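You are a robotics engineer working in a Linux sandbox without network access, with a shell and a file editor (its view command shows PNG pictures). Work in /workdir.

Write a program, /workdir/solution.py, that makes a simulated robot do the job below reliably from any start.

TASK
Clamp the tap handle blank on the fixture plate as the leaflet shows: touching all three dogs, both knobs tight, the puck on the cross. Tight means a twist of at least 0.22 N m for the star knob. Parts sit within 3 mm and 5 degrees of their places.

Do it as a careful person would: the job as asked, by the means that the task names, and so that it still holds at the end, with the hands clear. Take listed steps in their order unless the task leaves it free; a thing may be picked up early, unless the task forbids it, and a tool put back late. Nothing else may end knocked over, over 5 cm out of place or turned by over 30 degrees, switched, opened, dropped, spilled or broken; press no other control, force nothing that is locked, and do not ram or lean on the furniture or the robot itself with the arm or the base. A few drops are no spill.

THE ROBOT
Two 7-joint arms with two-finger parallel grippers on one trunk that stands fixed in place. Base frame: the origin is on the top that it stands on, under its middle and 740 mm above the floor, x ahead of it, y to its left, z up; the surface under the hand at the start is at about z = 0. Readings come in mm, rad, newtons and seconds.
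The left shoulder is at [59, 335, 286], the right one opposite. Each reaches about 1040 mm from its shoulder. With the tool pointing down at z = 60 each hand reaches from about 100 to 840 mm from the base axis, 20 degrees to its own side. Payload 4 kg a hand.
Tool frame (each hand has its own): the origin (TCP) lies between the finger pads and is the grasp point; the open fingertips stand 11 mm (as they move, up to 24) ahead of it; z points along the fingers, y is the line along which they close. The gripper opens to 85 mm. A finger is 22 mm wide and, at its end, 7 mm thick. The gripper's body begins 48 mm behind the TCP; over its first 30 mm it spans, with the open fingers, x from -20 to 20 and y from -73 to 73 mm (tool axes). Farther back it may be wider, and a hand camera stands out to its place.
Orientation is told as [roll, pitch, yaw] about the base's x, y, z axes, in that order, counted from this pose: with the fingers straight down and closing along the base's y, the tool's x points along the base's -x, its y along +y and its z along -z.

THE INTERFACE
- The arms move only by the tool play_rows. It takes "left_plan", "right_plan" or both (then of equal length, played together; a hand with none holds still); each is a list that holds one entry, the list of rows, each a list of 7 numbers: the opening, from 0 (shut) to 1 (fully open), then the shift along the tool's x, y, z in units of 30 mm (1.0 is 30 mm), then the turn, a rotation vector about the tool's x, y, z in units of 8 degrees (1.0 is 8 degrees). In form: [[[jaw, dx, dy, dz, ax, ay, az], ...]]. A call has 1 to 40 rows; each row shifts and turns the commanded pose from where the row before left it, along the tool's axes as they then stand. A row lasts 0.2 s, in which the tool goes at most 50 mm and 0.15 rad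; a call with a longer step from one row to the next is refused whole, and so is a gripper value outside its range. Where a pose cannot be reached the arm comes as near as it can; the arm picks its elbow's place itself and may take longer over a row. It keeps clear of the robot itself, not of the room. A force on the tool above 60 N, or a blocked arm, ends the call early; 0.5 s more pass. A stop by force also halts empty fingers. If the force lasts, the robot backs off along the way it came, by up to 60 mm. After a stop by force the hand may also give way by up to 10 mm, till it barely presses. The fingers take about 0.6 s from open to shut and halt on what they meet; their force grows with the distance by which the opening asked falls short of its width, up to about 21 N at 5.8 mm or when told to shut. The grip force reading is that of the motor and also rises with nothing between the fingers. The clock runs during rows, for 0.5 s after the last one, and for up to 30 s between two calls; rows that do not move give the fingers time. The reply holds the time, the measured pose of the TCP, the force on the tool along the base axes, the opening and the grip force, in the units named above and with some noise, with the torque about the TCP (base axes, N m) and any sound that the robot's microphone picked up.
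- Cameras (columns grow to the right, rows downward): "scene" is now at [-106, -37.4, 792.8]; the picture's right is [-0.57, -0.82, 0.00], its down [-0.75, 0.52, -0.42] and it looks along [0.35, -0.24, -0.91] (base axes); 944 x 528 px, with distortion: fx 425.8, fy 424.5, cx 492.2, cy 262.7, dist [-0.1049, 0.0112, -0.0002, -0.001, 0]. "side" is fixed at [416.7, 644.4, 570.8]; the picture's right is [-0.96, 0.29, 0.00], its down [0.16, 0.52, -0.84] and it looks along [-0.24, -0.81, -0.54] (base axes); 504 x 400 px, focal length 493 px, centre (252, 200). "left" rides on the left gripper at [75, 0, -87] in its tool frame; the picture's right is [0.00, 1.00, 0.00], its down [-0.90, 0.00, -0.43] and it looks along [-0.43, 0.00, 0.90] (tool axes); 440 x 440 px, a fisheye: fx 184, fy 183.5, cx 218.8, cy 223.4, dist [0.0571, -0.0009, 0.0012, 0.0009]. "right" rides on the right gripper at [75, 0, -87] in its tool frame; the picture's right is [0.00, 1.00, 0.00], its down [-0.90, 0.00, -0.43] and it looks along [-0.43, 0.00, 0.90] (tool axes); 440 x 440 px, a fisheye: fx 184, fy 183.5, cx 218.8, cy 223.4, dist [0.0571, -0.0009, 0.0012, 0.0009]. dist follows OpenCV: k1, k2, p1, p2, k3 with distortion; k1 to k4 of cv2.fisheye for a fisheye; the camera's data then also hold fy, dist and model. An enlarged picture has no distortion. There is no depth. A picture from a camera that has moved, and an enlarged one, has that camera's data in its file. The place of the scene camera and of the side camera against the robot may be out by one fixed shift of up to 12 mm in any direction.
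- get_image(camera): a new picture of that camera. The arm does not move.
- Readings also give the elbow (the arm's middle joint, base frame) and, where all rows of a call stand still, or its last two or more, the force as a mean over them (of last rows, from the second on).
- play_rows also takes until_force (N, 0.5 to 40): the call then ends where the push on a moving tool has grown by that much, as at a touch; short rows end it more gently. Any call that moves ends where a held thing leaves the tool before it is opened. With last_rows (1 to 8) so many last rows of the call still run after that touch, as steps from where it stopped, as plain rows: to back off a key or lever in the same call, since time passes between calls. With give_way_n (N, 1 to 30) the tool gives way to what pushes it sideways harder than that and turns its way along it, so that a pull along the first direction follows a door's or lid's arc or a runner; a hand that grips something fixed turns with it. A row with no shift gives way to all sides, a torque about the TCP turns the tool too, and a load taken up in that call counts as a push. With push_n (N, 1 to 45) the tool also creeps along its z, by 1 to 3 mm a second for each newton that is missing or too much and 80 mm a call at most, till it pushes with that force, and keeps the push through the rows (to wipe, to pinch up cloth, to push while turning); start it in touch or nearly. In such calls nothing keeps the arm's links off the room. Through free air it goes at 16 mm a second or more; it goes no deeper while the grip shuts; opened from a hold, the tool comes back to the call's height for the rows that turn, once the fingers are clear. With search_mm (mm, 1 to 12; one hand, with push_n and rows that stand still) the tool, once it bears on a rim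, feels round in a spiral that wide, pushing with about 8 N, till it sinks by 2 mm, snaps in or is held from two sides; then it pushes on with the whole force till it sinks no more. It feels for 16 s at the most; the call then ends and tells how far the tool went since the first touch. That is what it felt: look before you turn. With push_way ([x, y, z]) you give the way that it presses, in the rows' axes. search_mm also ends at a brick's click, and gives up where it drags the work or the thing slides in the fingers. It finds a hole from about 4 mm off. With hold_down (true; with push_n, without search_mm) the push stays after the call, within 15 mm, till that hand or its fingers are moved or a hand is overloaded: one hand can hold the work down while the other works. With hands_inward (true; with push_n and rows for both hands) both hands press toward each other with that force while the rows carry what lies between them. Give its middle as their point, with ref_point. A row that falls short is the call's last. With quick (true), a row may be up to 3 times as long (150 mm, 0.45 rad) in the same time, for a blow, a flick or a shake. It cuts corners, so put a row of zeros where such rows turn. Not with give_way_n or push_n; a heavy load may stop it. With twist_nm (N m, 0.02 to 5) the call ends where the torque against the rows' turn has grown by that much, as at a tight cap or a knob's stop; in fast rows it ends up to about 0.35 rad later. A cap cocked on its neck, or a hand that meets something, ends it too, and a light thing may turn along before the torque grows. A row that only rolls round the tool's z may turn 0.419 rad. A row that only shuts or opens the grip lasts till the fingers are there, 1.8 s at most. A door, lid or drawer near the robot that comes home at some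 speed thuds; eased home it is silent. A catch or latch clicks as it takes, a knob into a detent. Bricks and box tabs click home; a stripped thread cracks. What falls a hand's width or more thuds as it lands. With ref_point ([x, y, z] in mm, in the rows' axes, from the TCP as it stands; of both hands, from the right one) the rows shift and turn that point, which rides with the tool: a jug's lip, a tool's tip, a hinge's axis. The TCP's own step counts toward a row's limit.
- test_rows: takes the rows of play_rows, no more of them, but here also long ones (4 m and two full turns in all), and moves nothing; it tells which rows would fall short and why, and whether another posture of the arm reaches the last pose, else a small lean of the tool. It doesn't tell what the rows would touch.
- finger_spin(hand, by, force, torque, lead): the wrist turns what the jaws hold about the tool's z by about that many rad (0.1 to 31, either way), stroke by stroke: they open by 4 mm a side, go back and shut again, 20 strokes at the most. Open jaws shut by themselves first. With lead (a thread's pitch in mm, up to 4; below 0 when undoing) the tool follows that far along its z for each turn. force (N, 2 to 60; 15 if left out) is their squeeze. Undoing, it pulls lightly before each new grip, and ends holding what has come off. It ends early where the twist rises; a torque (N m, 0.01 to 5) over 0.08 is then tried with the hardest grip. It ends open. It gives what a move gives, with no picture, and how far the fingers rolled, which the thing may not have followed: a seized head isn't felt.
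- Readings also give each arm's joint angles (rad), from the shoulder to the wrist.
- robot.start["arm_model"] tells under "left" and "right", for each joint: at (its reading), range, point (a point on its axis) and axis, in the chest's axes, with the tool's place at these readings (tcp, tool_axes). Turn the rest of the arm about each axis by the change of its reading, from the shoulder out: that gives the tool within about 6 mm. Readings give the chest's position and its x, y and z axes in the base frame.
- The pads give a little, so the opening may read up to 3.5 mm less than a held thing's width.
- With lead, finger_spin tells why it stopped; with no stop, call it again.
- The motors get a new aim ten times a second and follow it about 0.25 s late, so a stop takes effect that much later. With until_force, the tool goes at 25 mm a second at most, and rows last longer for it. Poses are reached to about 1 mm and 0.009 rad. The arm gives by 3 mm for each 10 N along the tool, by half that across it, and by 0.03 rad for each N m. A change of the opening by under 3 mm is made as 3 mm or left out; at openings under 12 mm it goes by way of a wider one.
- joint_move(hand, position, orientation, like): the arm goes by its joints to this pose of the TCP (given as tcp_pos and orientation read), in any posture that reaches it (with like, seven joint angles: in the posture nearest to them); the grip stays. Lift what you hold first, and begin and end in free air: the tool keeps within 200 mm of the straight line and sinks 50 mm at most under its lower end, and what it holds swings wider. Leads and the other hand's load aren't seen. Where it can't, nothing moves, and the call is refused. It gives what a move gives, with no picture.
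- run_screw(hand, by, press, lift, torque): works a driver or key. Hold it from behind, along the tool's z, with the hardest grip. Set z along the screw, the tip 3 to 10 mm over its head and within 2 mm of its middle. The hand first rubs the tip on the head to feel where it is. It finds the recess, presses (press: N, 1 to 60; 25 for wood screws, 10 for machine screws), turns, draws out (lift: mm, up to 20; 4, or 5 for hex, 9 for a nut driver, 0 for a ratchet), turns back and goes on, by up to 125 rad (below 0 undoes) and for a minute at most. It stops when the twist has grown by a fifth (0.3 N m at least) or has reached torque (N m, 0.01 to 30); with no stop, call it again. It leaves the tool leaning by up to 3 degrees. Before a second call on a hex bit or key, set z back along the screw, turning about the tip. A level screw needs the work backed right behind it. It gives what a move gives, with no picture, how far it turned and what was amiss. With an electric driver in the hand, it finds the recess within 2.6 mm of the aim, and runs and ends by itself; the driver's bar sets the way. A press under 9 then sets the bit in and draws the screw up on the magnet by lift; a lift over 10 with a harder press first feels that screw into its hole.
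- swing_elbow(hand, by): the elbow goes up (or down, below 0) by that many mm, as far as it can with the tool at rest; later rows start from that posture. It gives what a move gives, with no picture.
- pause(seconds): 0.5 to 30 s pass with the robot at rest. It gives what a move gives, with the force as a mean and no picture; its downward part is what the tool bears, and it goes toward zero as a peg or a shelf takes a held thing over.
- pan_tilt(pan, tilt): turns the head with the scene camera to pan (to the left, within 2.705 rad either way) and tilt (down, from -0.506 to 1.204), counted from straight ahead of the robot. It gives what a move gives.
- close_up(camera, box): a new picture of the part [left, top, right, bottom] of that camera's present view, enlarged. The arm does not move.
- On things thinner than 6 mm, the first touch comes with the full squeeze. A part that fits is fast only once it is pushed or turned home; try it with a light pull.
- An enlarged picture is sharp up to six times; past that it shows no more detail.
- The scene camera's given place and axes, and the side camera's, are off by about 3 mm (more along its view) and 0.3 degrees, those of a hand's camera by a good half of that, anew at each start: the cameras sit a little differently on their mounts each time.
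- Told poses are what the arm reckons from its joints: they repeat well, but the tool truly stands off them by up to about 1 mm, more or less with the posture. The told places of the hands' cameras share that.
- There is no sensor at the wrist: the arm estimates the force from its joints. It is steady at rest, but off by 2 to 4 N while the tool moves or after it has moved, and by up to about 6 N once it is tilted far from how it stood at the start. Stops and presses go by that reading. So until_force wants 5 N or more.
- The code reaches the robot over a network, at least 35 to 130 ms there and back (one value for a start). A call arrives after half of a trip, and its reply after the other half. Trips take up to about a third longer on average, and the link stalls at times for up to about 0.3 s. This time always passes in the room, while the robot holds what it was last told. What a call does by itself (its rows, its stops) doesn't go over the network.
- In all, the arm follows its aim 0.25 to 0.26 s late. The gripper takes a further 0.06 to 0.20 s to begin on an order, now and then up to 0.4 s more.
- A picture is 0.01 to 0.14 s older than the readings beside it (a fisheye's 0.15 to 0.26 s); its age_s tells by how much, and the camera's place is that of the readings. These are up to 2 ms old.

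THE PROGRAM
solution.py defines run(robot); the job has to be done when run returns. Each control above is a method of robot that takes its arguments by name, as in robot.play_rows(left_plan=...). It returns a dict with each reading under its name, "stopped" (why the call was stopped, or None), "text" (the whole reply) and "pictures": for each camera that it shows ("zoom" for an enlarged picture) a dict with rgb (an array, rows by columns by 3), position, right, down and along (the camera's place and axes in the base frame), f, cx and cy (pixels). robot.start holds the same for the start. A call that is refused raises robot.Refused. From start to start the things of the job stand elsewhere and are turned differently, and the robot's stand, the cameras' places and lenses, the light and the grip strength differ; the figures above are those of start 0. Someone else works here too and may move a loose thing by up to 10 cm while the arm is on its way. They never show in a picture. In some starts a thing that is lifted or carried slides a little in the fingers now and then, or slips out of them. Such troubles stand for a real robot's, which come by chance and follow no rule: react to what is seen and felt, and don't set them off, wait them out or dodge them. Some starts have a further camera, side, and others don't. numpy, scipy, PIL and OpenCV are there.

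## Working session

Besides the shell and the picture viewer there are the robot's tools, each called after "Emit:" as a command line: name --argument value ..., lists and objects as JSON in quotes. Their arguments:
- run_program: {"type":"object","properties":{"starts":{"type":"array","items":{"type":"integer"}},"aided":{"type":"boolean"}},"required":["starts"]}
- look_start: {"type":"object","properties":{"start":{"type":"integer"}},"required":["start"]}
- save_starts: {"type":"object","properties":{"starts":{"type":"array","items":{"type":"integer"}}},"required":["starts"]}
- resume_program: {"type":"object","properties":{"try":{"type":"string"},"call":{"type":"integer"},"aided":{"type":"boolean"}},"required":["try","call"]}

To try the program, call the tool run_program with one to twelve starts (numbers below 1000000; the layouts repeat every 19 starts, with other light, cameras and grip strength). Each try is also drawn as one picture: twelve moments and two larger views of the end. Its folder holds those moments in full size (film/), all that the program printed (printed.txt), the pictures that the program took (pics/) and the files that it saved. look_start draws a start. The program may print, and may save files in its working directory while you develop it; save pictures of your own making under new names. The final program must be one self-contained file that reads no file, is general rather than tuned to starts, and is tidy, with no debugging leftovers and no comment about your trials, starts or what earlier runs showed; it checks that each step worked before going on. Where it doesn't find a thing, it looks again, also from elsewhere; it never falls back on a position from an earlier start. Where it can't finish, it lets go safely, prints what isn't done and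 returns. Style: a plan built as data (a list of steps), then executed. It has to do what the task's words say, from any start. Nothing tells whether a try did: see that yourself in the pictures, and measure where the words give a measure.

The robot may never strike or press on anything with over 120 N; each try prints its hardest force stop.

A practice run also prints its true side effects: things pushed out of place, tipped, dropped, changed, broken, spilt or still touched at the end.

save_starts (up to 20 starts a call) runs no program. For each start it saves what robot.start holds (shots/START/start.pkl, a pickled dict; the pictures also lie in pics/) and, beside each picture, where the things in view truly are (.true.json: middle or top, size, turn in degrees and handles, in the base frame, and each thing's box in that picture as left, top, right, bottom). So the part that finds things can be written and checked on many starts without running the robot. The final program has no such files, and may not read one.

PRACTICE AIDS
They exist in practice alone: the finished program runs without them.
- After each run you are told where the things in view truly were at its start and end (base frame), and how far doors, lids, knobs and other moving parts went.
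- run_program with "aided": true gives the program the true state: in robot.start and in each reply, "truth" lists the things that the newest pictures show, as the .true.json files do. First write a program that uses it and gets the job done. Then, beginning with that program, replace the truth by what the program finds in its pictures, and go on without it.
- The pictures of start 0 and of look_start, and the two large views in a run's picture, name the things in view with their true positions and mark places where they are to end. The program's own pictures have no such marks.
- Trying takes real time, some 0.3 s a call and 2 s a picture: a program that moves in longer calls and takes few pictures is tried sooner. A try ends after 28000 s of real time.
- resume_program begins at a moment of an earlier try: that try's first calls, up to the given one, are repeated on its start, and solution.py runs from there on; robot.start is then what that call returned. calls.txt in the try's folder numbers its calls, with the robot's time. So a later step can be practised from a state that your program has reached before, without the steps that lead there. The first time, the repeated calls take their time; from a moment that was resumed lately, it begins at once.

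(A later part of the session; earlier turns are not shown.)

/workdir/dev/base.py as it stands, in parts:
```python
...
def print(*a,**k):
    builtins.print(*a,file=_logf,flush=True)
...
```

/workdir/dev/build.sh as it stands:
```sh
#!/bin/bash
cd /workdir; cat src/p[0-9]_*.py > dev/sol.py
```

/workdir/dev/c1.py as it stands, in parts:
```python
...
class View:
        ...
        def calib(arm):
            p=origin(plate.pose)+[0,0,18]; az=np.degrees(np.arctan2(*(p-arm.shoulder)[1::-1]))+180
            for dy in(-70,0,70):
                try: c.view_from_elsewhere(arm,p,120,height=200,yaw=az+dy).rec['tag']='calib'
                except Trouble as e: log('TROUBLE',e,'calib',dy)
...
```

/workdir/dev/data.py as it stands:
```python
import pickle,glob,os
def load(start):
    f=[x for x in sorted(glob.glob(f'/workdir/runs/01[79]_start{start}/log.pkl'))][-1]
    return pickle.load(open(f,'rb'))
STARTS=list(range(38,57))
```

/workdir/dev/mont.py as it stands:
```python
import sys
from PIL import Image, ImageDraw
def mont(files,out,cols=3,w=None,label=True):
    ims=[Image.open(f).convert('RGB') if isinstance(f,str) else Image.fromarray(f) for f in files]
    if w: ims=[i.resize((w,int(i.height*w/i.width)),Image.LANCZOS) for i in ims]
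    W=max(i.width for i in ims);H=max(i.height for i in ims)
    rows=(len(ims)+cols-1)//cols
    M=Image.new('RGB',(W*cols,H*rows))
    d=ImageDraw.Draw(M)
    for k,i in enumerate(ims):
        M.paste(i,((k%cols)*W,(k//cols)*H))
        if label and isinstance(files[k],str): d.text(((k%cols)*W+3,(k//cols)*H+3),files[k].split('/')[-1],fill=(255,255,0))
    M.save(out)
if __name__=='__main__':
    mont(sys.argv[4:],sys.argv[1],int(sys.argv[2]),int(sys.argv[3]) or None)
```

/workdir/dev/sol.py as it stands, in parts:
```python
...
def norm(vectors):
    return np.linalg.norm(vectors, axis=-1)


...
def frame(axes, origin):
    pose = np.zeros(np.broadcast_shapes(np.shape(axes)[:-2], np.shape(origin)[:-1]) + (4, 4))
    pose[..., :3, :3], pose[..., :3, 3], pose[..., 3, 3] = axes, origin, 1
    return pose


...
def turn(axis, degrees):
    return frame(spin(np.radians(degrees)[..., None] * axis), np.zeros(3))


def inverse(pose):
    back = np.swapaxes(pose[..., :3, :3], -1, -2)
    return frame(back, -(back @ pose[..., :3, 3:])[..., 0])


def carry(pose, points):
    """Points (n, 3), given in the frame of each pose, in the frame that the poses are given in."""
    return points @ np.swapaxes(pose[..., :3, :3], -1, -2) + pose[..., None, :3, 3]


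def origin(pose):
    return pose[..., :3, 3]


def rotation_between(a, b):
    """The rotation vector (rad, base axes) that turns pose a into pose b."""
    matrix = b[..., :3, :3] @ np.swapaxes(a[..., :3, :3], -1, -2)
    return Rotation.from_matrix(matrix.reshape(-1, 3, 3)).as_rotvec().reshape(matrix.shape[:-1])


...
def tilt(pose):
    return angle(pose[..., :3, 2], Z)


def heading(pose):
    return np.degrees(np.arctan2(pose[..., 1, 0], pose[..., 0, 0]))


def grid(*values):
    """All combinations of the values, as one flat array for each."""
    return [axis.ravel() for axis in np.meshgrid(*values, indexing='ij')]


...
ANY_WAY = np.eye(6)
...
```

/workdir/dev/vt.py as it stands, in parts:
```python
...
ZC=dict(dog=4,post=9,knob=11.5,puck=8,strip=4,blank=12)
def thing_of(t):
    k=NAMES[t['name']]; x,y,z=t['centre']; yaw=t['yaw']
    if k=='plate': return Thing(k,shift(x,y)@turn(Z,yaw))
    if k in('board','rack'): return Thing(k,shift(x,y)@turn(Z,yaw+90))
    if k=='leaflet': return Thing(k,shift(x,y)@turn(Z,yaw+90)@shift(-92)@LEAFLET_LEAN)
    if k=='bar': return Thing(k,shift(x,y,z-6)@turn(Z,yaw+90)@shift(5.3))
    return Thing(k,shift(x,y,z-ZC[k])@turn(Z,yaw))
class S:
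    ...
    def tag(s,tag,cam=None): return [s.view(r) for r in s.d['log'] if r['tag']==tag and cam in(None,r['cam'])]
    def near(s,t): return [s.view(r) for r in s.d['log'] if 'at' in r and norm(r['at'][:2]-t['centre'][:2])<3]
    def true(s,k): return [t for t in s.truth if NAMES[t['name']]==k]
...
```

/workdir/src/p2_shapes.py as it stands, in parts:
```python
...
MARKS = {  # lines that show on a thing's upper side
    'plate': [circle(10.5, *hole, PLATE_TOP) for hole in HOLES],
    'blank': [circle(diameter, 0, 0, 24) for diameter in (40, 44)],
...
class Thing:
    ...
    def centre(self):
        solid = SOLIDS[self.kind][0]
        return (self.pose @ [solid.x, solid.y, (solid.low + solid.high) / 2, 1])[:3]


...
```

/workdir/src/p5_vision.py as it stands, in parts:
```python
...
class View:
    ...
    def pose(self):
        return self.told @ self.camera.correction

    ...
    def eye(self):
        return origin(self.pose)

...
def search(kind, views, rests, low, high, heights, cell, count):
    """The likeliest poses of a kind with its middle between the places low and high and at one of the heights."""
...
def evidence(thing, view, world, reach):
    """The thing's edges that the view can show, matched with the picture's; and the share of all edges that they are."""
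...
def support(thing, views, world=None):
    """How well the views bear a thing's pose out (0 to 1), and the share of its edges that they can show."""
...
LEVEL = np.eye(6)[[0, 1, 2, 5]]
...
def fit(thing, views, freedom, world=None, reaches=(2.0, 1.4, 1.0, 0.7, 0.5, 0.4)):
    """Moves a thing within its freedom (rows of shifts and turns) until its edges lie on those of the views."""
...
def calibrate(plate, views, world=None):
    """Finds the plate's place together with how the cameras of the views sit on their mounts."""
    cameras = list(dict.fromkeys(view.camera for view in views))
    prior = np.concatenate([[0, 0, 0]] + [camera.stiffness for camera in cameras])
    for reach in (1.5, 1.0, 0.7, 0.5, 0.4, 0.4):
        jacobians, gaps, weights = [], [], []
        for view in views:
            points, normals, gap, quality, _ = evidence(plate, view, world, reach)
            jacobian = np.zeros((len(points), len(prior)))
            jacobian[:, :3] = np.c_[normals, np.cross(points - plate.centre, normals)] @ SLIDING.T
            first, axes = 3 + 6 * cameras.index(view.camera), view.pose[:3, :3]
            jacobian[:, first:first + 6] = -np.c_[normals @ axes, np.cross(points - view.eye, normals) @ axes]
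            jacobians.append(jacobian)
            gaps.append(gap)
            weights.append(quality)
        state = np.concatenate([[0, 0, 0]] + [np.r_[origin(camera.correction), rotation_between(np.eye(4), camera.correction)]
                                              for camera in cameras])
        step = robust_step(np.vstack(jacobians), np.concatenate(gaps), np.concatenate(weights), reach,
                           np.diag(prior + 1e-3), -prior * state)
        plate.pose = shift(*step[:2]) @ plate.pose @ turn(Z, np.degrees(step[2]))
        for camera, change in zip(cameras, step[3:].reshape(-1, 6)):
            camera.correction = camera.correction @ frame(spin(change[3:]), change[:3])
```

View /tmp/a.png

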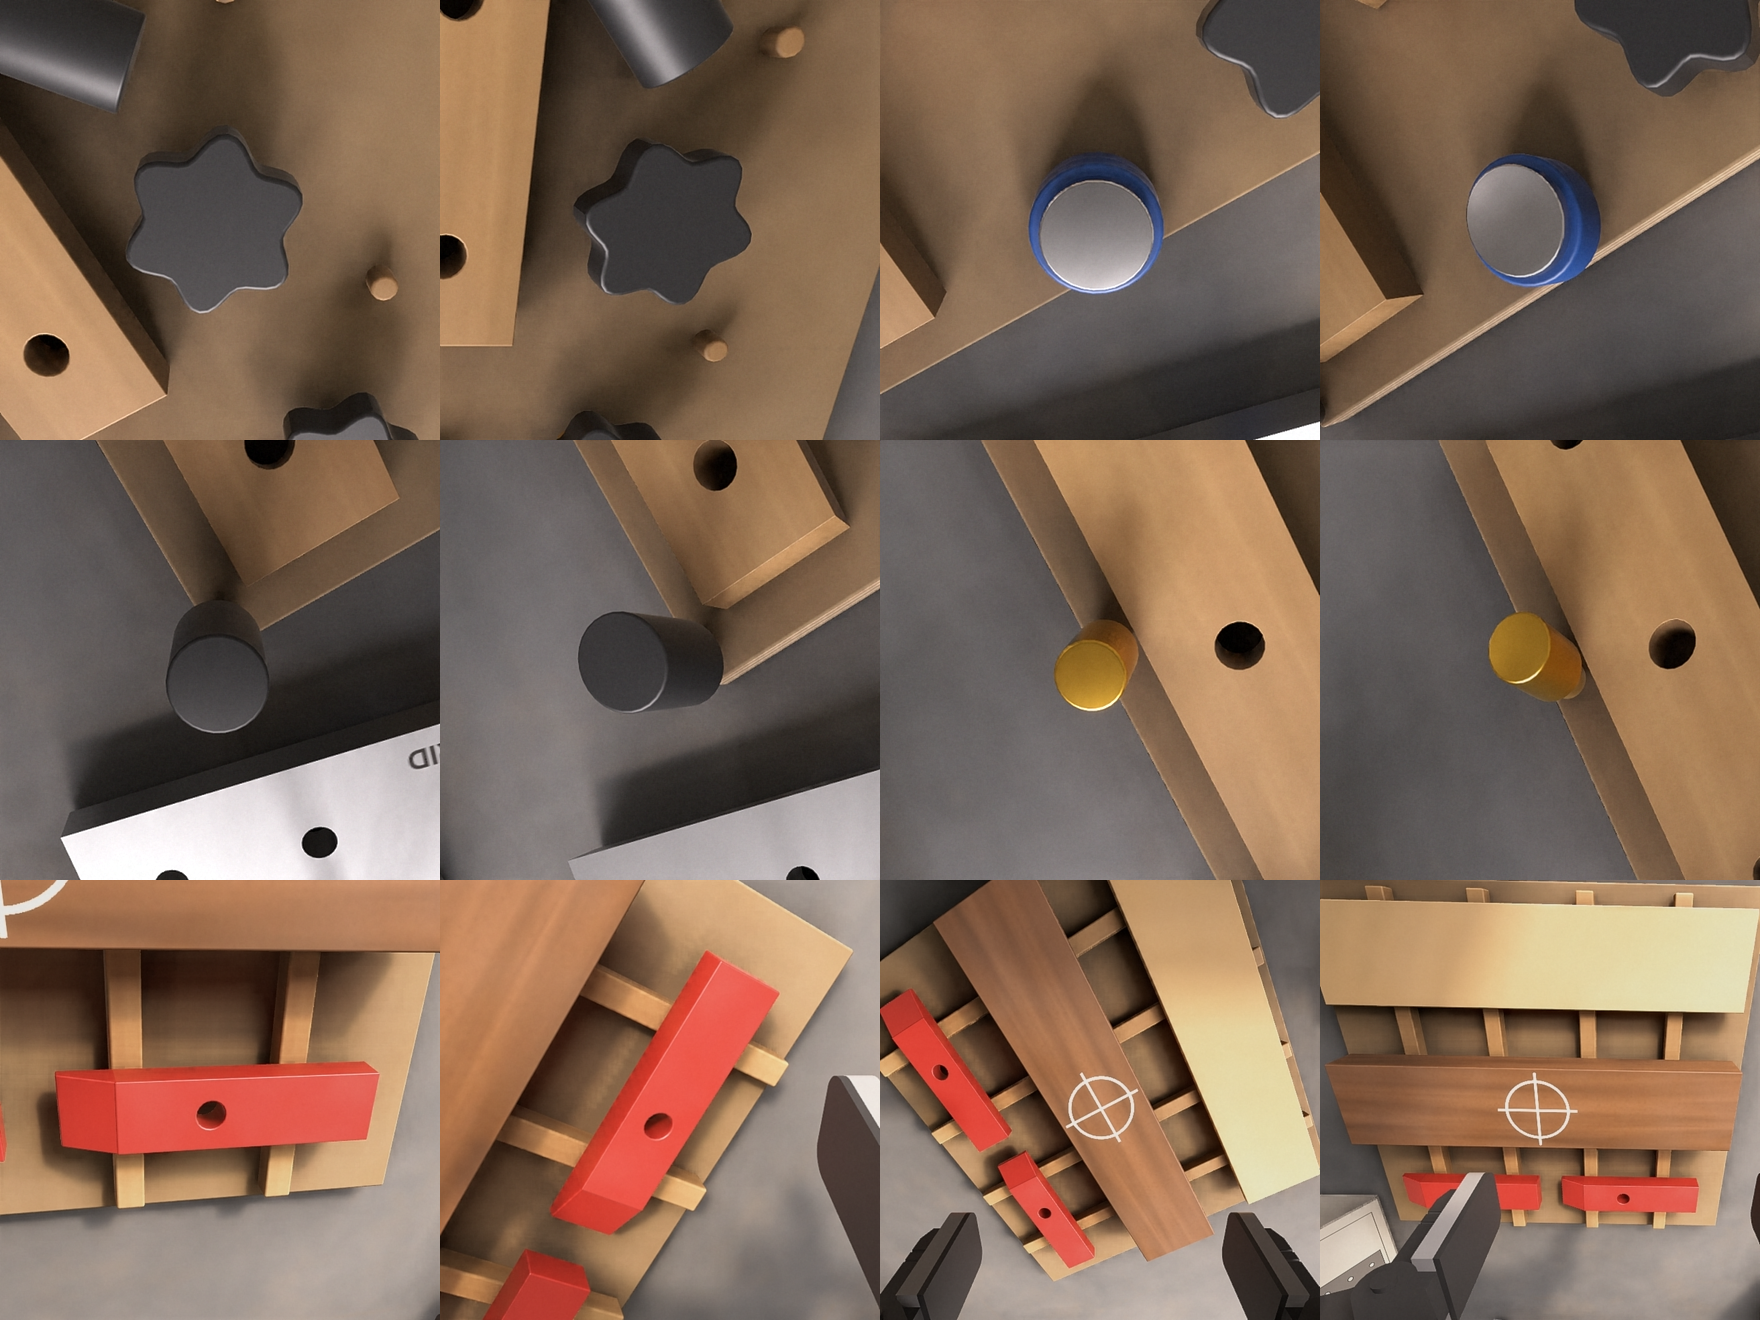

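```bash
cd /workdir && sed -i 's/circle(10.5, \*hole/circle(10, *hole/' src/p2_shapes.py && sed -i 's/    for reach in (1.5, 1.0, 0.7, 0.5, 0.4, 0.4):/    for reach in (5, 4, 3, 2, 1.4, 1.0, 0.7, 0.5, 0.4):/' src/p5_vision.py && dev/build.sh && cd dev && cat > t2.py <<'E'
from vt import *
import pickle
out={}
rng=np.random.default_rng(0)
for st in STARTS:
    s=S(st); T=thing_of(s.true('plate')[0]); o=[]; t0=time.time()
    tiles=s.tag('tile'); P=fit(Thing('plate',T.pose.copy()),tiles,LEVEL,None,(8,6,5,3,2,1.4,1,.7,.5))
    th=Thing('plate',P.pose.copy()); th.pose[2,3]=0
    allv=[]
    for cam in('left','right'):
        vs=s.tag('calib',cam)
        if cam=='left':
            c=th.centre[:2]
            th.pose=search('plate',vs,[frame(th.pose[:3,:3],np.zeros(3))],c-20,c+20,[9.0],2.0,1)[0][1]
        allv+=vs
        calibrate(th,allv)
        c=s.cams[cam].correction
        g=np.concatenate([evidence(th,v,None,0.5)[2] for v in vs])
        o.append(f"{cam} {(origin(th.pose)-origin(T.pose))[:2]} {(heading(th.pose)-heading(T.pose)+180)%360-180:.2f} c {origin(c)} s {support(th,vs)[0]:.2f} {np.median(np.abs(g)):.2f}")
    c=s.cams['scene']; c.correction=inverse(tiles[0].told)@th.pose@inverse(P.pose)@tiles[0].told
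    calibrate(th,tiles+allv)
    print(st,*o,'scene',tiles[0].told[:3,:3]@origin(c.correction),np.degrees(rotation_between(np.eye(4),c.correction)),round(time.time()-t0,1))
    out[st]=dict(plate=th.pose,cams={k:c.correction for k,c in s.cams.items()})
pickle.dump(out,open('calib.pkl','wb'))
E
python t2.py
```

```text
38 left [0.64 0.34] 0.42 c [ 0.33 -0.74  2.37] s 0.83 0.11 right [0.66 0.46] 0.52 c [-0.35 -1.05 -1.32] s 0.81 0.16 scene [-5.98 -4.78 -9.57] [-0.03 -0.13 -0.37] 1.4
39 left [-0.51  1.02] 0.07 c [-0.12 -0.83 -1.82] s 0.79 0.10 right [-0.34  0.87] -0.05 c [-0.44  3.29  1.03] s 0.64 0.35 scene [ 2.7  -1.32 -5.62] [ 0.16  0.05 -0.21] 1.3
40 left [-0.3  -0.85] -0.16 c [ 0.69  0.59 -3.13] s 0.84 0.10 right [-0.57 -1.2 ] 0.01 c [ 0.03  1.53 -4.76] s 0.80 0.20 scene [ -2.41   2.65 -11.74] [-0.11  0.15  0.07] 1.5
41 left [ 0.33 -0.78] -0.12 c [ 0.6  -1.49  2.55] s 0.84 0.10 right [ 0.19 -0.75] -0.15 c [-1.1  -0.18 -0.43] s 0.64 0.39 scene [-5.02  4.69 -8.26] [-0.08  0.13  0.13] 1.5
42 left [-0.23 -0.48] 0.03 c [-0.25 -0.19  6.41] s 0.79 0.14 right [-0.16 -0.43] -0.14 c [ 0.26  0.11 -2.13] s 0.82 0.15 scene [  2.21   3.25 -13.61] [ 0.29  0.23 -0.15] 1.8
43 left [ 0.38 -0.89] -0.08 c [ 0.62 -0.57  3.05] s 0.76 0.17 right [ 0.33 -0.64] -0.09 c [-1.05  0.85  2.15] s 0.79 0.15 scene [  0.2    6.4  -13.67] [0.13 0.14 0.05] 1.3
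44 left [0.06 0.59] -0.52 c [-0.9  -0.87  2.06] s 0.67 0.24 right [-0.19  0.28] -0.28 c [ 0.85  2.26 -0.26] s 0.82 0.15 scene [ 4.77 -3.4  -8.37] [-0.34 -0.09 -0.03] 1.3
45 left [-0.11  1.17] -0.01 c [-0.95  0.44  0.64] s 0.73 0.20 right [0.03 0.77] 0.18 c [-0.94  1.17 -1.48] s 0.76 0.21 scene [ 2.59 -1.23 -5.27] [-0.01  0.13 -0.14] 1.3
46 left [-0.2   1.12] 0.12 c [-1.22 -1.28 -3.27] s 0.76 0.12 right [-0.39  0.95] -0.05 c [ 0.06 -0.94  2.09] s 0.77 0.21 scene [  5.45  -1.4  -11.02] [-0.1   0.11 -0.07] 1.3
47 left [ 0.72 -0.59] 0.25 c [-0.25 -2.56 -0.38] s 0.81 0.14 right [ 0.56 -0.64] 0.15 c [-2.2  -0.11  1.74] s 0.54 0.46 scene [ 0.64  6.62 -7.94] [ 0.27 -0.04  0.19] 1.3
48 left [0.11 0.77] -0.24 c [2.51 0.36 1.3 ] s 0.79 0.12 right [0.15 0.7 ] -0.14 c [-1.68  1.37  3.21] s 0.77 0.21 scene [-0.04 -4.4  -9.85] [0.32 0.   0.22] 1.3
49 left [ 0.05 -0.32] -0.12 c [ 1.27  1.41 -0.73] s 0.84 0.11 right [ 0.15 -0.24] -0.25 c [0.66 0.94 2.35] s 0.79 0.15 scene [-0.99  1.69 -7.  ] [0.08 0.02 0.16] 1.3
50 left [0.61 0.84] 0.08 c [ 0.11 -1.14 -0.85] s 0.81 0.13 right [0.6  0.77] 0.18 c [0.4  0.27 1.38] s 0.78 0.18 scene [ 3.2  -6.27 -6.79] [-0.13  0.    0.14] 1.4
51 left [-0.22  0.07] 0.21 c [-0.04 -1.46  1.78] s 0.82 0.13 right [-0.31  0.11] 0.27 c [-0.55  0.19  0.91] s 0.70 0.28 scene [ 3.5   2.41 -6.28] [ 0.09  0.09 -0.19] 1.3
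52 left [-0.08  0.02] 0.25 c [-0.83  0.71 -1.02] s 0.82 0.11 right [-0.05  0.16] 0.39 c [ 1.7  -0.54  2.17] s 0.75 0.21 scene [-7.54  0.59 -7.52] [ 0.21  0.04 -0.07] 1.1
53 left [ 0.8  -0.47] -0.04 c [-0.23  0.5   3.61] s 0.81 0.16 right [ 0.94 -0.17] -0.13 c [ 2.05 -1.22 -2.28] s 0.74 0.26 scene [-1.91 -2.79 -9.54] [0.33 0.01 0.12] 1.3
54 left [0.27 0.85] 0.16 c [ 0.17 -0.95  1.91] s 0.84 0.08 right [0.29 0.62] 0.31 c [-2.04  0.86 -1.1 ] s 0.63 0.35 scene [-7.47  0.49 -2.01] [-0.11  0.1  -0.38] 1.3
55 left [-0.34  1.01] 0.29 c [ 0.23  0.66 -1.75] s 0.81 0.16 right [-0.06  0.52] 0.17 c [0.39 0.98 1.86] s 0.83 0.17 scene [  5.42  -1.01 -10.12] [0.01 0.54 0.27] 1.3
56 left [0.95 0.29] 0.28 c [-0.96  0.87  4.91] s 0.79 0.13 right [0.86 0.14] 0.07 c [-0.31  0.97 -2.19] s 0.79 0.17 scene [-5.06  3.93 -9.39] [-0.08  0.14  0.02] 1.2
```

```bash
cd /workdir/dev && cat > t2.py <<'E'
from vt import *
import pickle
out={}
for st in STARTS:
    s=S(st); T=thing_of(s.true('plate')[0]); o=[]; t0=time.time()
    tiles=s.tag('tile'); P=fit(Thing('plate',T.pose.copy()),tiles,LEVEL,None,(8,6,5,3,2,1.4,1,.7,.5))
    th=Thing('plate',P.pose.copy()); th.pose[2,3]=0
    for cam in('right','left'):
        vs=s.tag('calib',cam)
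        c=th.centre[:2]
        th.pose=search('plate',vs,[frame(th.pose[:3,:3],np.zeros(3))],c-20,c+20,[9.0],2.0,1)[0][1]
        calibrate(th,vs)
        c=s.cams[cam].correction
        g=np.concatenate([evidence(th,v,None,0.5)[2] for v in vs])
        o.append(f"{cam} {(origin(th.pose)-origin(T.pose))[:2]} {(heading(th.pose)-heading(T.pose)+180)%360-180:.2f} c {origin(c)} s {support(th,vs)[0]:.2f} {np.median(np.abs(g)):.2f}")
    c=s.cams['scene']; c.correction=inverse(tiles[0].told)@th.pose@inverse(P.pose)@tiles[0].told
    calibrate(th,tiles+vs)
    print(st,*o,round(time.time()-t0,1))
    out[st]=dict(plate=th.pose,cams={k:c.correction for k,c in s.cams.items()})
pickle.dump(out,open('calib.pkl','wb'))
E
python t2.py
cat >> vt.py <<'E'
import pickle
def C(start):
    s=S(start); c=pickle.load(open('/workdir/dev/calib.pkl','rb'))[start]
    for k,v in c['cams'].items(): s.cams[k].correction=v
    s.plate=Thing('plate',c['plate']); return s
E
cat > t4.py <<'E'
from vt import *
ims=[]
for st,k,i in((41,'knob',0),(49,'knob',0),(41,'knob',1),(56,'puck',0),(47,'puck',0),(52,'puck',0),(45,'post',1),(43,'dog',2)):
    s=C(st)
    L=sorted(s.true(k),key=lambda t:-t['tilt']); t=L[0] if (st,i)!=(41,1) else L[1]
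    ims+= [cv2.resize(r['pic']['rgb'][90:350,90:350],(440,440),interpolation=cv2.INTER_CUBIC) for r in s.d['log'] if 'at' in r and norm(r['at'][:2]-t['centre'][:2])<3]
    print(st,t)
mont(ims,'/tmp/a.png',4)
E
python t4.py
```

```text
38 right [0.48 0.78] 0.30 c [-0.31 -1.32 -1.2 ] s 0.82 0.13 left [0.64 0.34] 0.42 c [ 0.32 -0.74  2.37] s 0.83 0.11 1.0
39 right [0.25 0.13] -0.02 c [0.29 2.12 0.68] s 0.78 0.21 left [-0.51  1.02] 0.07 c [-0.12 -0.83 -1.82] s 0.79 0.10 1.1
40 right [-0.85 -1.45] -0.04 c [ 0.02  1.97 -4.91] s 0.83 0.16 left [-0.3  -0.85] -0.16 c [ 0.69  0.59 -3.13] s 0.84 0.10 0.9
41 right [-0.31 -0.8 ] -0.01 c [-1.62  0.37 -0.55] s 0.72 0.24 left [ 0.33 -0.78] -0.12 c [ 0.6  -1.49  2.55] s 0.84 0.10 1.1
42 right [-0.04 -0.39] -0.09 c [ 0.23 -0.03 -2.12] s 0.82 0.15 left [-0.23 -0.48] 0.03 c [-0.25 -0.19  6.41] s 0.79 0.14 1.0
43 right [ 0.33 -0.38] -0.14 c [-0.97  0.69  2.18] s 0.81 0.14 left [ 0.38 -0.89] -0.08 c [ 0.62 -0.57  3.05] s 0.76 0.17 1.0
44 right [-0.37  0.3 ] -0.32 c [ 0.76  2.47 -0.35] s 0.83 0.15 left [0.06 0.59] -0.52 c [-0.9  -0.87  2.06] s 0.67 0.24 1.0
45 right [0.33 0.11] -0.11 c [-0.2   0.7  -1.77] s 0.83 0.16 left [-0.11  1.17] -0.01 c [-0.95  0.44  0.64] s 0.73 0.20 1.0
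46 right [-0.62  0.57] 0.14 c [ 0.04 -0.65  2.21] s 0.81 0.16 left [-0.2   1.12] 0.12 c [-1.22 -1.28 -3.27] s 0.76 0.12 1.0
47 right [-0.64 -0.71] -0.04 c [-1.95  0.16  2.23] s 0.71 0.25 left [ 0.72 -0.59] 0.25 c [-0.25 -2.56 -0.38] s 0.81 0.14 1.1
48 right [0.19 0.59] -0.09 c [-1.63  1.5   3.27] s 0.77 0.19 left [0.11 0.77] -0.24 c [2.51 0.36 1.3 ] s 0.79 0.12 1.6
49 right [ 0.65 -0.11] 0.07 c [0.72 0.65 2.51] s 0.85 0.13 left [ 0.05 -0.32] -0.12 c [ 1.27  1.41 -0.73] s 0.84 0.11 1.1
50 right [0.61 0.67] 0.25 c [0.49 0.38 1.39] s 0.79 0.19 left [0.61 0.84] 0.08 c [ 0.11 -1.14 -0.85] s 0.81 0.13 1.1
51 right [-0.82  0.55] 0.18 c [-1.1   0.75  0.86] s 0.73 0.26 left [-0.22  0.07] 0.21 c [-0.04 -1.46  1.78] s 0.82 0.13 1.1
52 right [-0.1   0.49] 0.53 c [ 1.46 -0.84  2.09] s 0.77 0.20 left [-0.08  0.02] 0.25 c [-0.83  0.71 -1.02] s 0.82 0.11 0.9
53 right [1.07 0.49] 0.20 c [ 1.01 -1.57 -1.79] s 0.81 0.17 left [ 0.8  -0.47] -0.04 c [-0.23  0.5   3.61] s 0.81 0.16 0.9
54 right [ 0.41 -0.35] 0.41 c [-1.43  0.26 -1.39] s 0.78 0.22 left [0.27 0.85] 0.16 c [ 0.17 -0.95  1.91] s 0.84 0.08 1.1
55 right [0.07 0.25] 0.12 c [0.55 1.06 1.86] s 0.84 0.14 left [-0.34  1.01] 0.29 c [ 0.23  0.66 -1.75] s 0.81 0.16 0.9
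56 right [ 0.75 -0.16] -0.14 c [ 0.14  1.05 -2.19] s 0.81 0.16 left [0.95 0.29] 0.28 c [-0.96  0.87  4.91] s 0.79 0.13 1.1
41 {'name': 'star knob', 'centre': [426.0, 208.0, 14.0], 'size': [42.0, 38.0, 23.0], 'yaw': 49.0, 'tilt': 48, 'foot_top_z': [-14.0, 42.0]}
49 {'name': 'star knob', 'centre': [378.0, 40.0, 18.0], 'size': [42.0, 38.0, 23.0], 'yaw': -91.0, 'tilt': 55, 'foot_top_z': [-6.0, 41.0]}
41 {'name': 'star knob', 'centre': [164.0, 96.0, 12.0], 'size': [42.0, 38.0, 23.0], 'yaw': 40.0, 'tilt': 3, 'foot_top_z': [-1.0, 25.0]}
56 {'name': 'touch-off puck', 'centre': [278.0, 74.0, 14.0], 'size': [30.0, 30.0, 16.0], 'yaw': -12.0, 'tilt': 121, 'foot_top_z': [-7.0, 36.0]}
47 {'name': 'touch-off puck', 'centre': [206.0, 357.0, 16.0], 'size': [30.0, 30.0, 16.0], 'yaw': 81.0, 'tilt': 44, 'foot_top_z': [-1.0, 33.0]}
52 {'name': 'touch-off puck', 'centre': [279.0, 140.0, 16.0], 'size': [30.0, 30.0, 16.0], 'yaw': -82.0, 'tilt': 40, 'foot_top_z': [-2.0, 33.0]}
45 {'name': 'heel post', 'centre': [156.0, 221.0, 15.0], 'size': [22.0, 22.0, 46.0], 'yaw': 33.0, 'tilt': 100, 'foot_top_z': [-2.0, 32.0]}
43 {'name': 'brass stop dog', 'centre': [405.0, 9.0, 8.0], 'size': [16.0, 16.0, 36.0], 'yaw': 1.0, 'tilt': 90, 'foot_top_z': [-3.0, 19.0]}
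```

View /tmp/a.png

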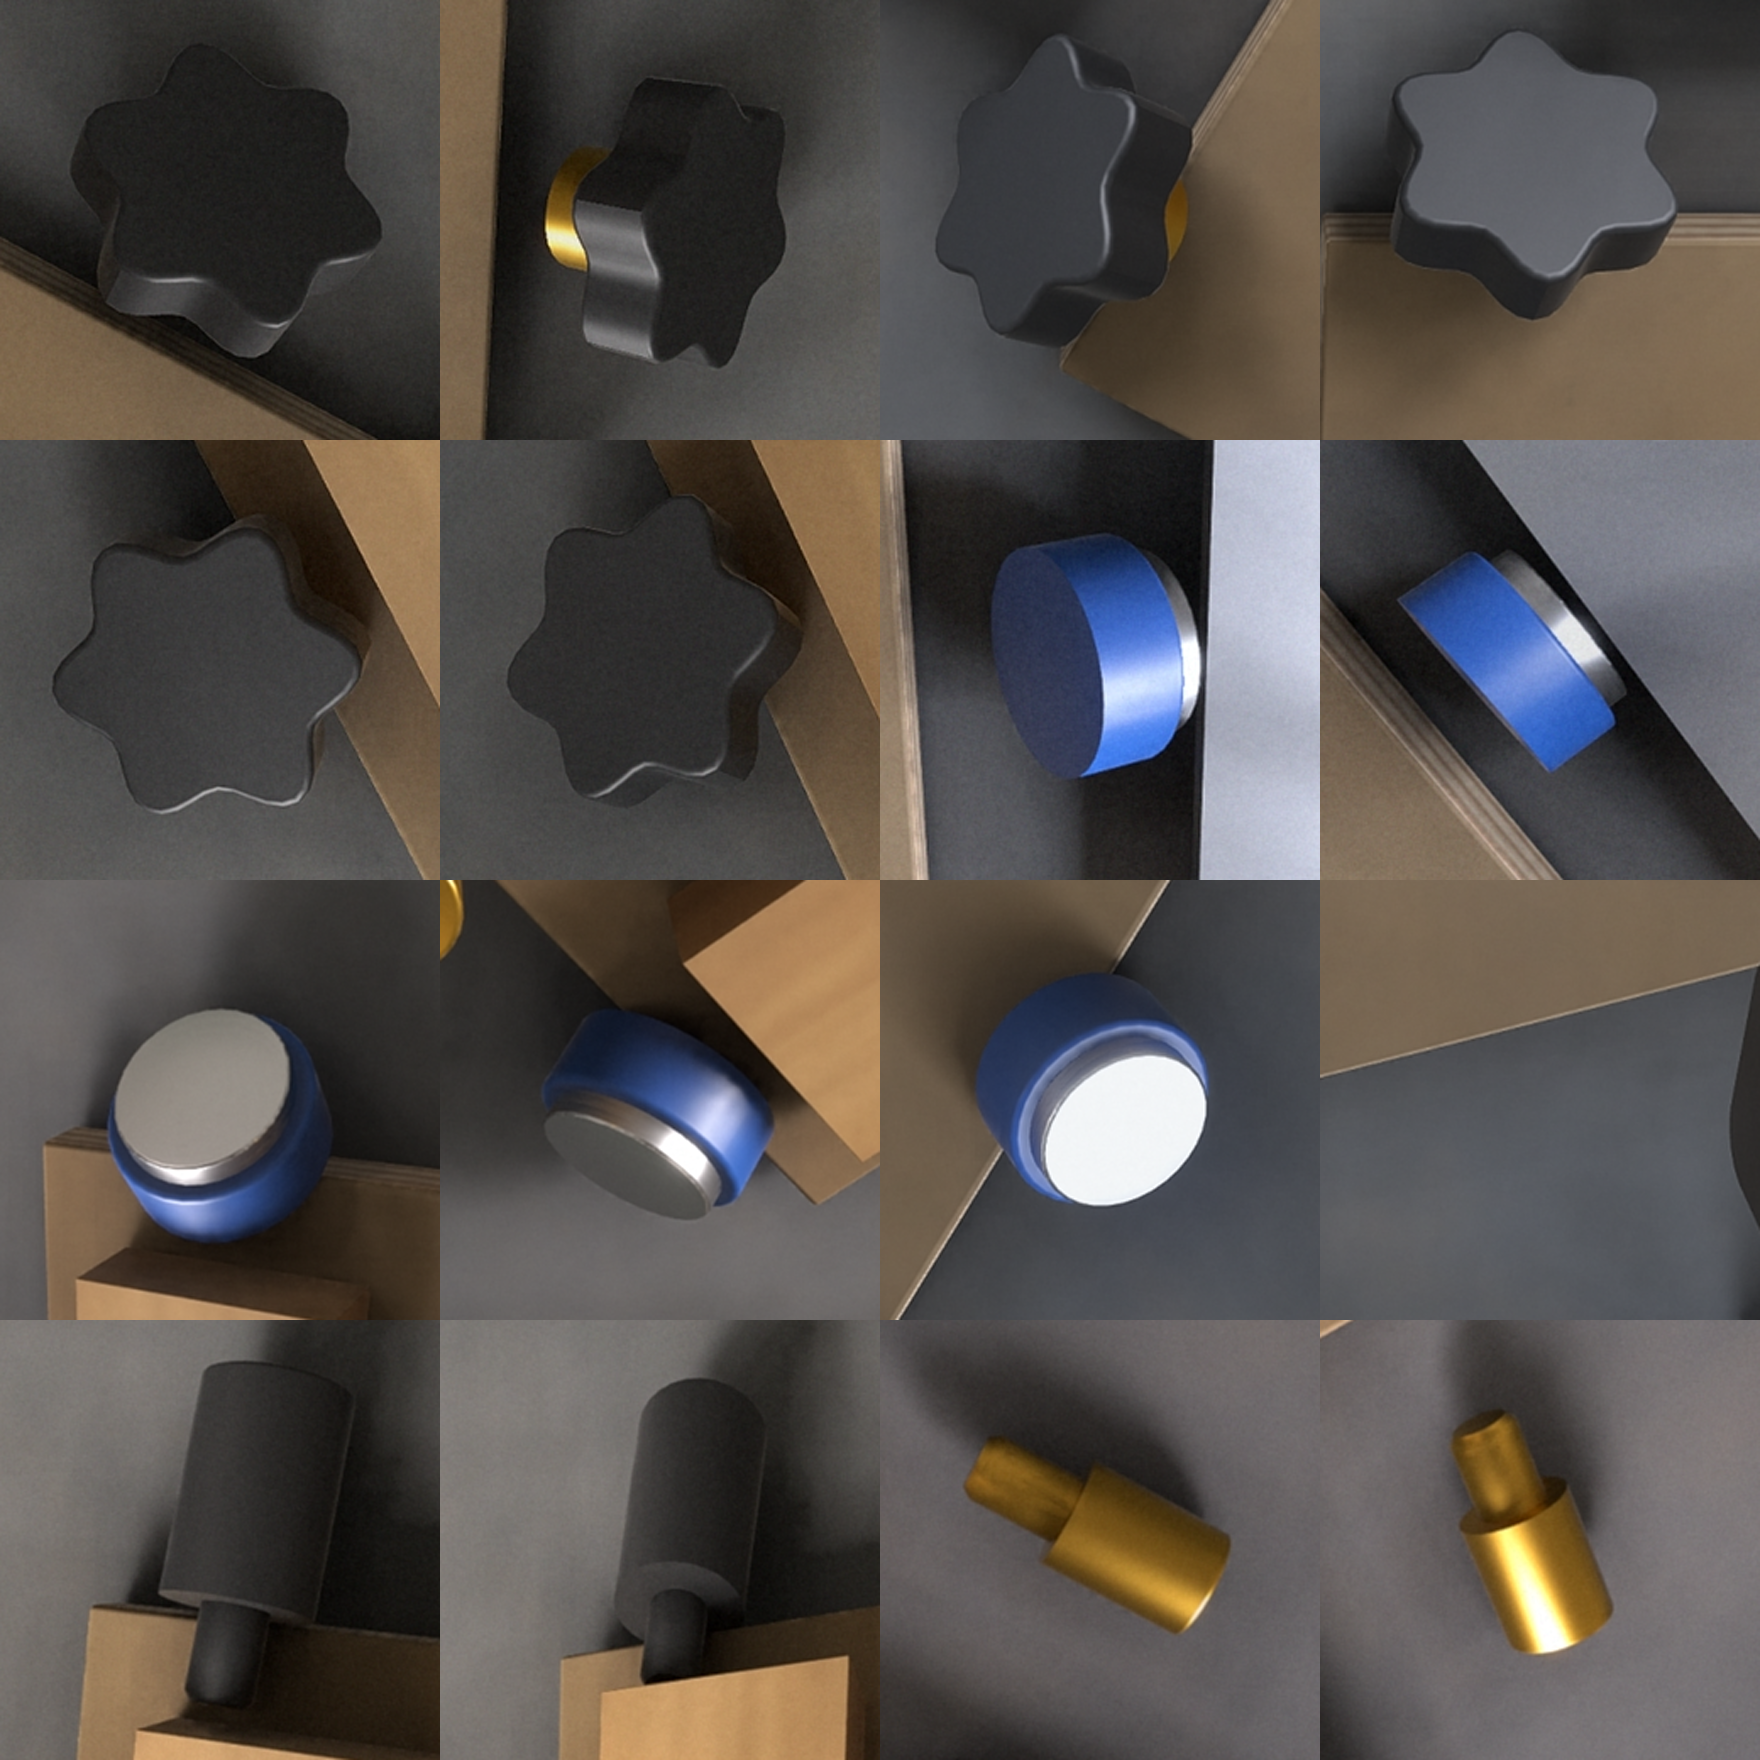

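```bash
cd /workdir/dev && cat > t5.py <<'E'
from vt import *
def rests(tilts,spins=(0,),step=15):
    t,a,s=grid(tilts,np.arange(0,360,step),spins)
    keep=(t%180>0)|(a==0)
    return (turn(Z,a)@turn(Y,t)@turn(Z,s))[keep]
RESTS=dict(dog=rests((0,25,48,70,90,105,180)),post=rests((0,25,48,70,90,102,180)),knob=np.vstack([rests((0,180),range(0,60,10)),rests((45,),(0,20,40),20),rests((90,),(30,),20)]),puck=rests((0,35,60,90,120,150,180),step=20))
def find(kind,views,c,r=12):
    f=search(kind,views,RESTS[kind],c[:2]-r,c[:2]+r,np.arange(8,42,2.),1.2,1)
    res=[]
    for sc,p in f[:5]:
        th=fit(Thing(kind,p),views,ANY_WAY); res.append((support(th,views)[0],sc,th))
    res.sort(key=lambda r:-r[0]); return res
if __name__=='__main__':
  out={}
  for st in STARTS:
    s=C(st); L=[]
    for k in('dog','post','knob','puck'):
        for t in s.true(k):
            vs=s.near(t); c=np.array(t['centre']); t0=time.time()
            if len(vs)<2: print('few',st,k); continue
            res=find(k,vs,c); sp,sc,th=res[0]
            e=carry(th.pose,np.array([[0,0,ZC[k]]]))[0]-c
            out[st,k,tuple(c)]=th.pose
            bad=norm(e)>2.2 or abs(tilt(th.pose)-t['tilt'])>3.5 or sp<.45
            L.append(f"{k[:2]}{sp:.2f}")
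            if bad: print('   BAD',st,k,t['tilt'],round(tilt(th.pose),1),e,[np.round([r[0],r[1],tilt(r[2].pose)],2).tolist() for r in res],round(time.time()-t0,2))
    print(st,*L)
  pickle.dump(out,open('small.pkl','wb'))
E
time python t5.py
```

```text
   BAD 38 knob 0 4.9 [ 1.41  0.72 -0.93] [[0.53, 0.49, 4.9], [0.53, 0.45, 5.22], [0.37, 0.36, 175.19], [0.36, 0.34, 174.93], [0.18, 0.33, 47.02]] 0.35
   BAD 38 puck 0 162.8 [ 0.74  0.31 -4.4 ] [[0.41, 0.25, 162.82], [0.41, 0.26, 161.26], [0.4, 0.33, 0.74], [0.37, 0.26, 177.62], [0.29, 0.25, 159.88]] 0.37
38 do0.49 do0.64 do0.70 po0.69 po0.59 kn0.55 kn0.53 pu0.41
   BAD 39 puck 30 31.7 [-0.69  1.15  0.94] [[0.44, 0.29, 31.71], [0.42, 0.29, 31.56], [0.4, 0.24, 161.59], [0.37, 0.24, 28.55], [0.29, 0.23, 8.3]] 0.4
39 do0.62 do0.63 do0.63 po0.61 po0.58 kn0.58 kn0.55 pu0.44
   BAD 40 knob 0 6.4 [-0.19  0.02 -1.26] [[0.52, 0.41, 6.35], [0.5, 0.49, 5.25], [0.36, 0.33, 176.53], [0.35, 0.36, 175.38], [0.23, 0.33, 51.67]] 0.32
   BAD 40 puck 0 162.4 [ 0.15 -1.3  -4.67] [[0.43, 0.26, 162.4], [0.41, 0.27, 178.18], [0.41, 0.34, 0.69], [0.37, 0.27, 162.77], [0.34, 0.27, 159.71]] 0.47
40 do0.71 do0.69 do0.61 po0.63 po0.66 kn0.52 kn0.50 pu0.43
   BAD 41 knob 3 3.3 [ 0.41  0.39 -2.62] [[0.5, 0.38, 3.3], [0.34, 0.3, 177.3], [0.29, 0.29, 30.31], [0.27, 0.3, 40.12], [0.26, 0.32, 46.87]] 0.34
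41 do0.52 do0.54 do0.63 po0.62 po0.65 kn0.52 kn0.50 pu0.48
   BAD 42 knob 0 5.4 [-0.29  0.15 -0.27] [[0.51, 0.43, 5.4], [0.48, 0.46, 6.07], [0.35, 0.31, 178.15], [0.32, 0.34, 173.87], [0.25, 0.32, 44.02]] 0.38
   BAD 42 puck 0 158.7 [-1.16 -1.22 -4.13] [[0.3, 0.19, 158.74], [0.29, 0.25, 0.88], [0.29, 0.21, 150.71], [0.27, 0.17, 13.42], [0.27, 0.16, 157.79]] 0.41
42 do0.63 do0.64 do0.62 po0.58 po0.62 kn0.62 kn0.51 pu0.30
   BAD 43 puck 0 162.3 [ 0.25 -0.61 -5.42] [[0.4, 0.25, 162.34], [0.4, 0.26, 161.76], [0.4, 0.26, 179.29], [0.4, 0.31, 0.44], [0.29, 0.26, 159.17]] 0.35
43 do0.59 do0.65 do0.56 po0.56 po0.63 kn0.56 kn0.51 pu0.40
   BAD 44 knob 0 6.2 [ 0.62  1.3  -1.8 ] [[0.48, 0.51, 6.25], [0.4, 0.34, 6.11], [0.31, 0.28, 25.97], [0.31, 0.37, 173.77], [0.16, 0.3, 47.37]] 0.35
   BAD 44 puck 0 0.3 [-0.08  0.9  -1.28] [[0.4, 0.25, 0.35], [0.37, 0.21, 159.23], [0.32, 0.21, 158.02], [0.27, 0.23, 159.39], [0.27, 0.22, 160.91]] 0.38
44 do0.59 do0.57 do0.59 po0.57 po0.65 kn0.48 kn0.53 pu0.40
   BAD 45 dog 0 1.1 [-1.24  1.74 -0.64] [[0.6, 0.44, 1.11], [0.4, 0.32, 179.0], [0.31, 0.28, 16.92], [0.28, 0.28, 22.53], [0.26, 0.27, 28.42]] 0.4
   BAD 45 knob 0 5.5 [ 0.39  1.21 -0.88] [[0.47, 0.51, 5.51], [0.33, 0.37, 174.04], [0.25, 0.35, 42.36], [0.21, 0.32, 54.46], [0.21, 0.33, 41.32]] 0.29
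   BAD 45 knob 0 6.7 [-0.34  1.24 -0.07] [[0.46, 0.52, 6.73], [0.41, 0.33, 3.65], [0.3, 0.37, 173.35], [0.29, 0.3, 33.24], [0.27, 0.33, 36.54]] 0.32
   BAD 45 puck 0 158.7 [-0.16  0.36 -5.17] [[0.36, 0.23, 158.68], [0.34, 0.25, 157.59], [0.34, 0.28, 1.78], [0.31, 0.24, 157.05], [0.31, 0.23, 160.06]] 0.38
45 do0.60 do0.58 do0.51 po0.55 po0.66 kn0.47 kn0.46 pu0.36
   BAD 46 knob 0 1.4 [-1.03  0.53 -2.15] [[0.65, 0.31, 1.39], [0.64, 0.55, 1.43], [0.63, 0.31, 1.52], [0.42, 0.4, 178.46], [0.26, 0.32, 50.02]] 0.32
46 do0.67 do0.66 do0.60 po0.62 po0.68 kn0.65 kn0.64 pu0.67
   BAD 47 knob 0 4.5 [-0.14  0.46 -1.09] [[0.5, 0.51, 4.48], [0.5, 0.48, 4.46], [0.4, 0.35, 24.91], [0.34, 0.34, 175.58], [0.34, 0.35, 175.52]] 0.34
   BAD 47 knob 0 5.1 [-0.02  0.27 -1.82] [[0.5, 0.43, 5.06], [0.49, 0.45, 5.87], [0.34, 0.34, 179.19], [0.33, 0.32, 177.58], [0.24, 0.33, 53.98]] 0.34
47 do0.67 do0.60 do0.60 po0.64 po0.64 kn0.50 kn0.50 pu0.60
   BAD 48 knob 0 5.6 [-0.4   1.46 -1.15] [[0.5, 0.47, 5.59], [0.44, 0.42, 8.35], [0.32, 0.34, 174.45], [0.31, 0.31, 172.7], [0.18, 0.32, 44.26]] 0.34
   BAD 48 knob 0 3.8 [-0.13  0.94 -1.67] [[0.52, 0.31, 3.8], [0.51, 0.53, 4.72], [0.35, 0.38, 175.69], [0.26, 0.29, 39.47], [0.25, 0.31, 41.45]] 0.35
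   BAD 48 puck 0 161.0 [-0.08  0.39 -4.92] [[0.39, 0.23, 161.0], [0.39, 0.28, 0.42], [0.35, 0.24, 157.65], [0.32, 0.24, 161.08], [0.29, 0.23, 161.02]] 0.37
48 do0.56 do0.58 do0.60 po0.60 po0.67 kn0.50 kn0.52 pu0.39
   BAD 49 knob 55 39.3 [ 2.46  1.76 -5.45] [[0.39, 0.3, 39.32], [0.39, 0.31, 39.31], [0.36, 0.29, 39.21], [0.36, 0.3, 23.92], [0.2, 0.29, 46.46]] 0.33
   BAD 49 puck 0 0.3 [ 0.03 -0.88  0.07] [[0.45, 0.38, 0.26], [0.44, 0.31, 177.53], [0.42, 0.29, 157.77], [0.41, 0.29, 159.46], [0.33, 0.29, 158.87]] 0.37
49 do0.71 do0.66 do0.66 po0.61 po0.61 kn0.55 kn0.39 pu0.45
   BAD 50 knob 0 0.4 [-0.36  0.62 -2.16] [[0.65, 0.55, 0.42], [0.65, 0.37, 0.48], [0.43, 0.39, 179.49], [0.32, 0.35, 32.54], [0.27, 0.36, 54.63]] 0.34
   BAD 50 puck 35 35.9 [-0.3  -0.16 -0.68] [[0.41, 0.3, 35.86], [0.4, 0.29, 25.39], [0.34, 0.25, 27.51], [0.33, 0.27, 22.92], [0.24, 0.26, 31.83]] 0.39
50 do0.56 do0.69 do0.66 po0.65 po0.67 kn0.55 kn0.65 pu0.41
   BAD 51 knob 0 6.4 [1.25 0.45 0.69] [[0.44, 0.49, 6.44], [0.3, 0.38, 174.59], [0.3, 0.33, 43.89], [0.24, 0.34, 41.26], [0.23, 0.33, 46.72]] 0.36
   BAD 51 knob 0 7.9 [ 0.77  1.01 -0.3 ] [[0.45, 0.43, 7.86], [0.43, 0.5, 5.23], [0.31, 0.37, 175.52], [0.3, 0.32, 174.67], [0.24, 0.31, 46.36]] 0.35
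   BAD 51 puck 0 159.1 [-0.61 -0.59 -4.99] [[0.41, 0.25, 159.1], [0.4, 0.27, 157.98], [0.39, 0.26, 179.13], [0.37, 0.33, 0.7], [0.32, 0.26, 158.23]] 0.38
51 do0.51 do0.57 do0.59 po0.65 po0.50 kn0.44 kn0.45 pu0.41
   BAD 52 knob 0 3.8 [ 0.72 -0.21 -1.33] [[0.59, 0.52, 3.77], [0.59, 0.44, 3.79], [0.4, 0.38, 176.26], [0.4, 0.31, 176.24], [0.37, 0.31, 36.54]] 0.36
   BAD 52 puck 40 60.3 [1.83 3.99 5.28] [[0.24, 0.06, 60.29], [0.19, 0.02, 39.26], [0.17, 0.04, 37.18], [0.15, 0.03, 158.15], [0.15, 0.03, 157.78]] 0.38
52 do0.64 do0.54 do0.51 po0.52 po0.69 kn0.59 kn0.61 pu0.24
   BAD 53 dog 0 0.1 [ 0.97 -0.81 -2.06] [[0.69, 0.44, 0.11], [0.45, 0.36, 179.97], [0.35, 0.3, 20.34], [0.32, 0.28, 26.17], [0.3, 0.28, 25.09]] 0.46
   BAD 53 knob 0 1.3 [ 0.85 -1.07 -2.72] [[0.64, 0.31, 1.28], [0.56, 0.52, 3.75], [0.5, 0.31, 6.31], [0.38, 0.39, 176.05], [0.25, 0.3, 38.5]] 0.34
   BAD 53 puck 0 159.1 [ 0.54 -1.05 -6.33] [[0.4, 0.28, 159.13], [0.39, 0.34, 0.4], [0.37, 0.26, 159.78], [0.37, 0.27, 178.05], [0.31, 0.27, 159.16]] 0.36
53 do0.69 do0.64 do0.49 po0.56 po0.53 kn0.57 kn0.64 pu0.40
   BAD 54 puck 38 155.7 [-2.09 -0.3  -3.09] [[0.4, 0.24, 155.75], [0.36, 0.29, 31.79], [0.36, 0.31, 28.69], [0.36, 0.26, 33.71], [0.34, 0.3, 29.07]] 0.39
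54 do0.64 do0.61 do0.55 po0.66 po0.67 kn0.60 kn0.54 pu0.40
   BAD 55 knob 0 5.2 [-0.15  1.19 -1.31] [[0.54, 0.53, 5.23], [0.54, 0.37, 6.47], [0.37, 0.38, 175.84], [0.28, 0.3, 42.73], [0.23, 0.29, 49.22]] 0.31
55 do0.60 do0.67 do0.66 po0.64 po0.61 kn0.58 kn0.54 pu0.53
   BAD 56 knob 0 6.3 [ 0.63  1.25 -1.19] [[0.51, 0.51, 6.31], [0.48, 0.32, 6.06], [0.48, 0.31, 6.07], [0.34, 0.36, 173.71], [0.21, 0.28, 45.15]] 0.33
56 do0.58 do0.55 do0.55 po0.57 po0.69 kn0.55 kn0.51 pu0.74
real	1m9.220s
user	1m5.082s
sys	0m1.215s
```

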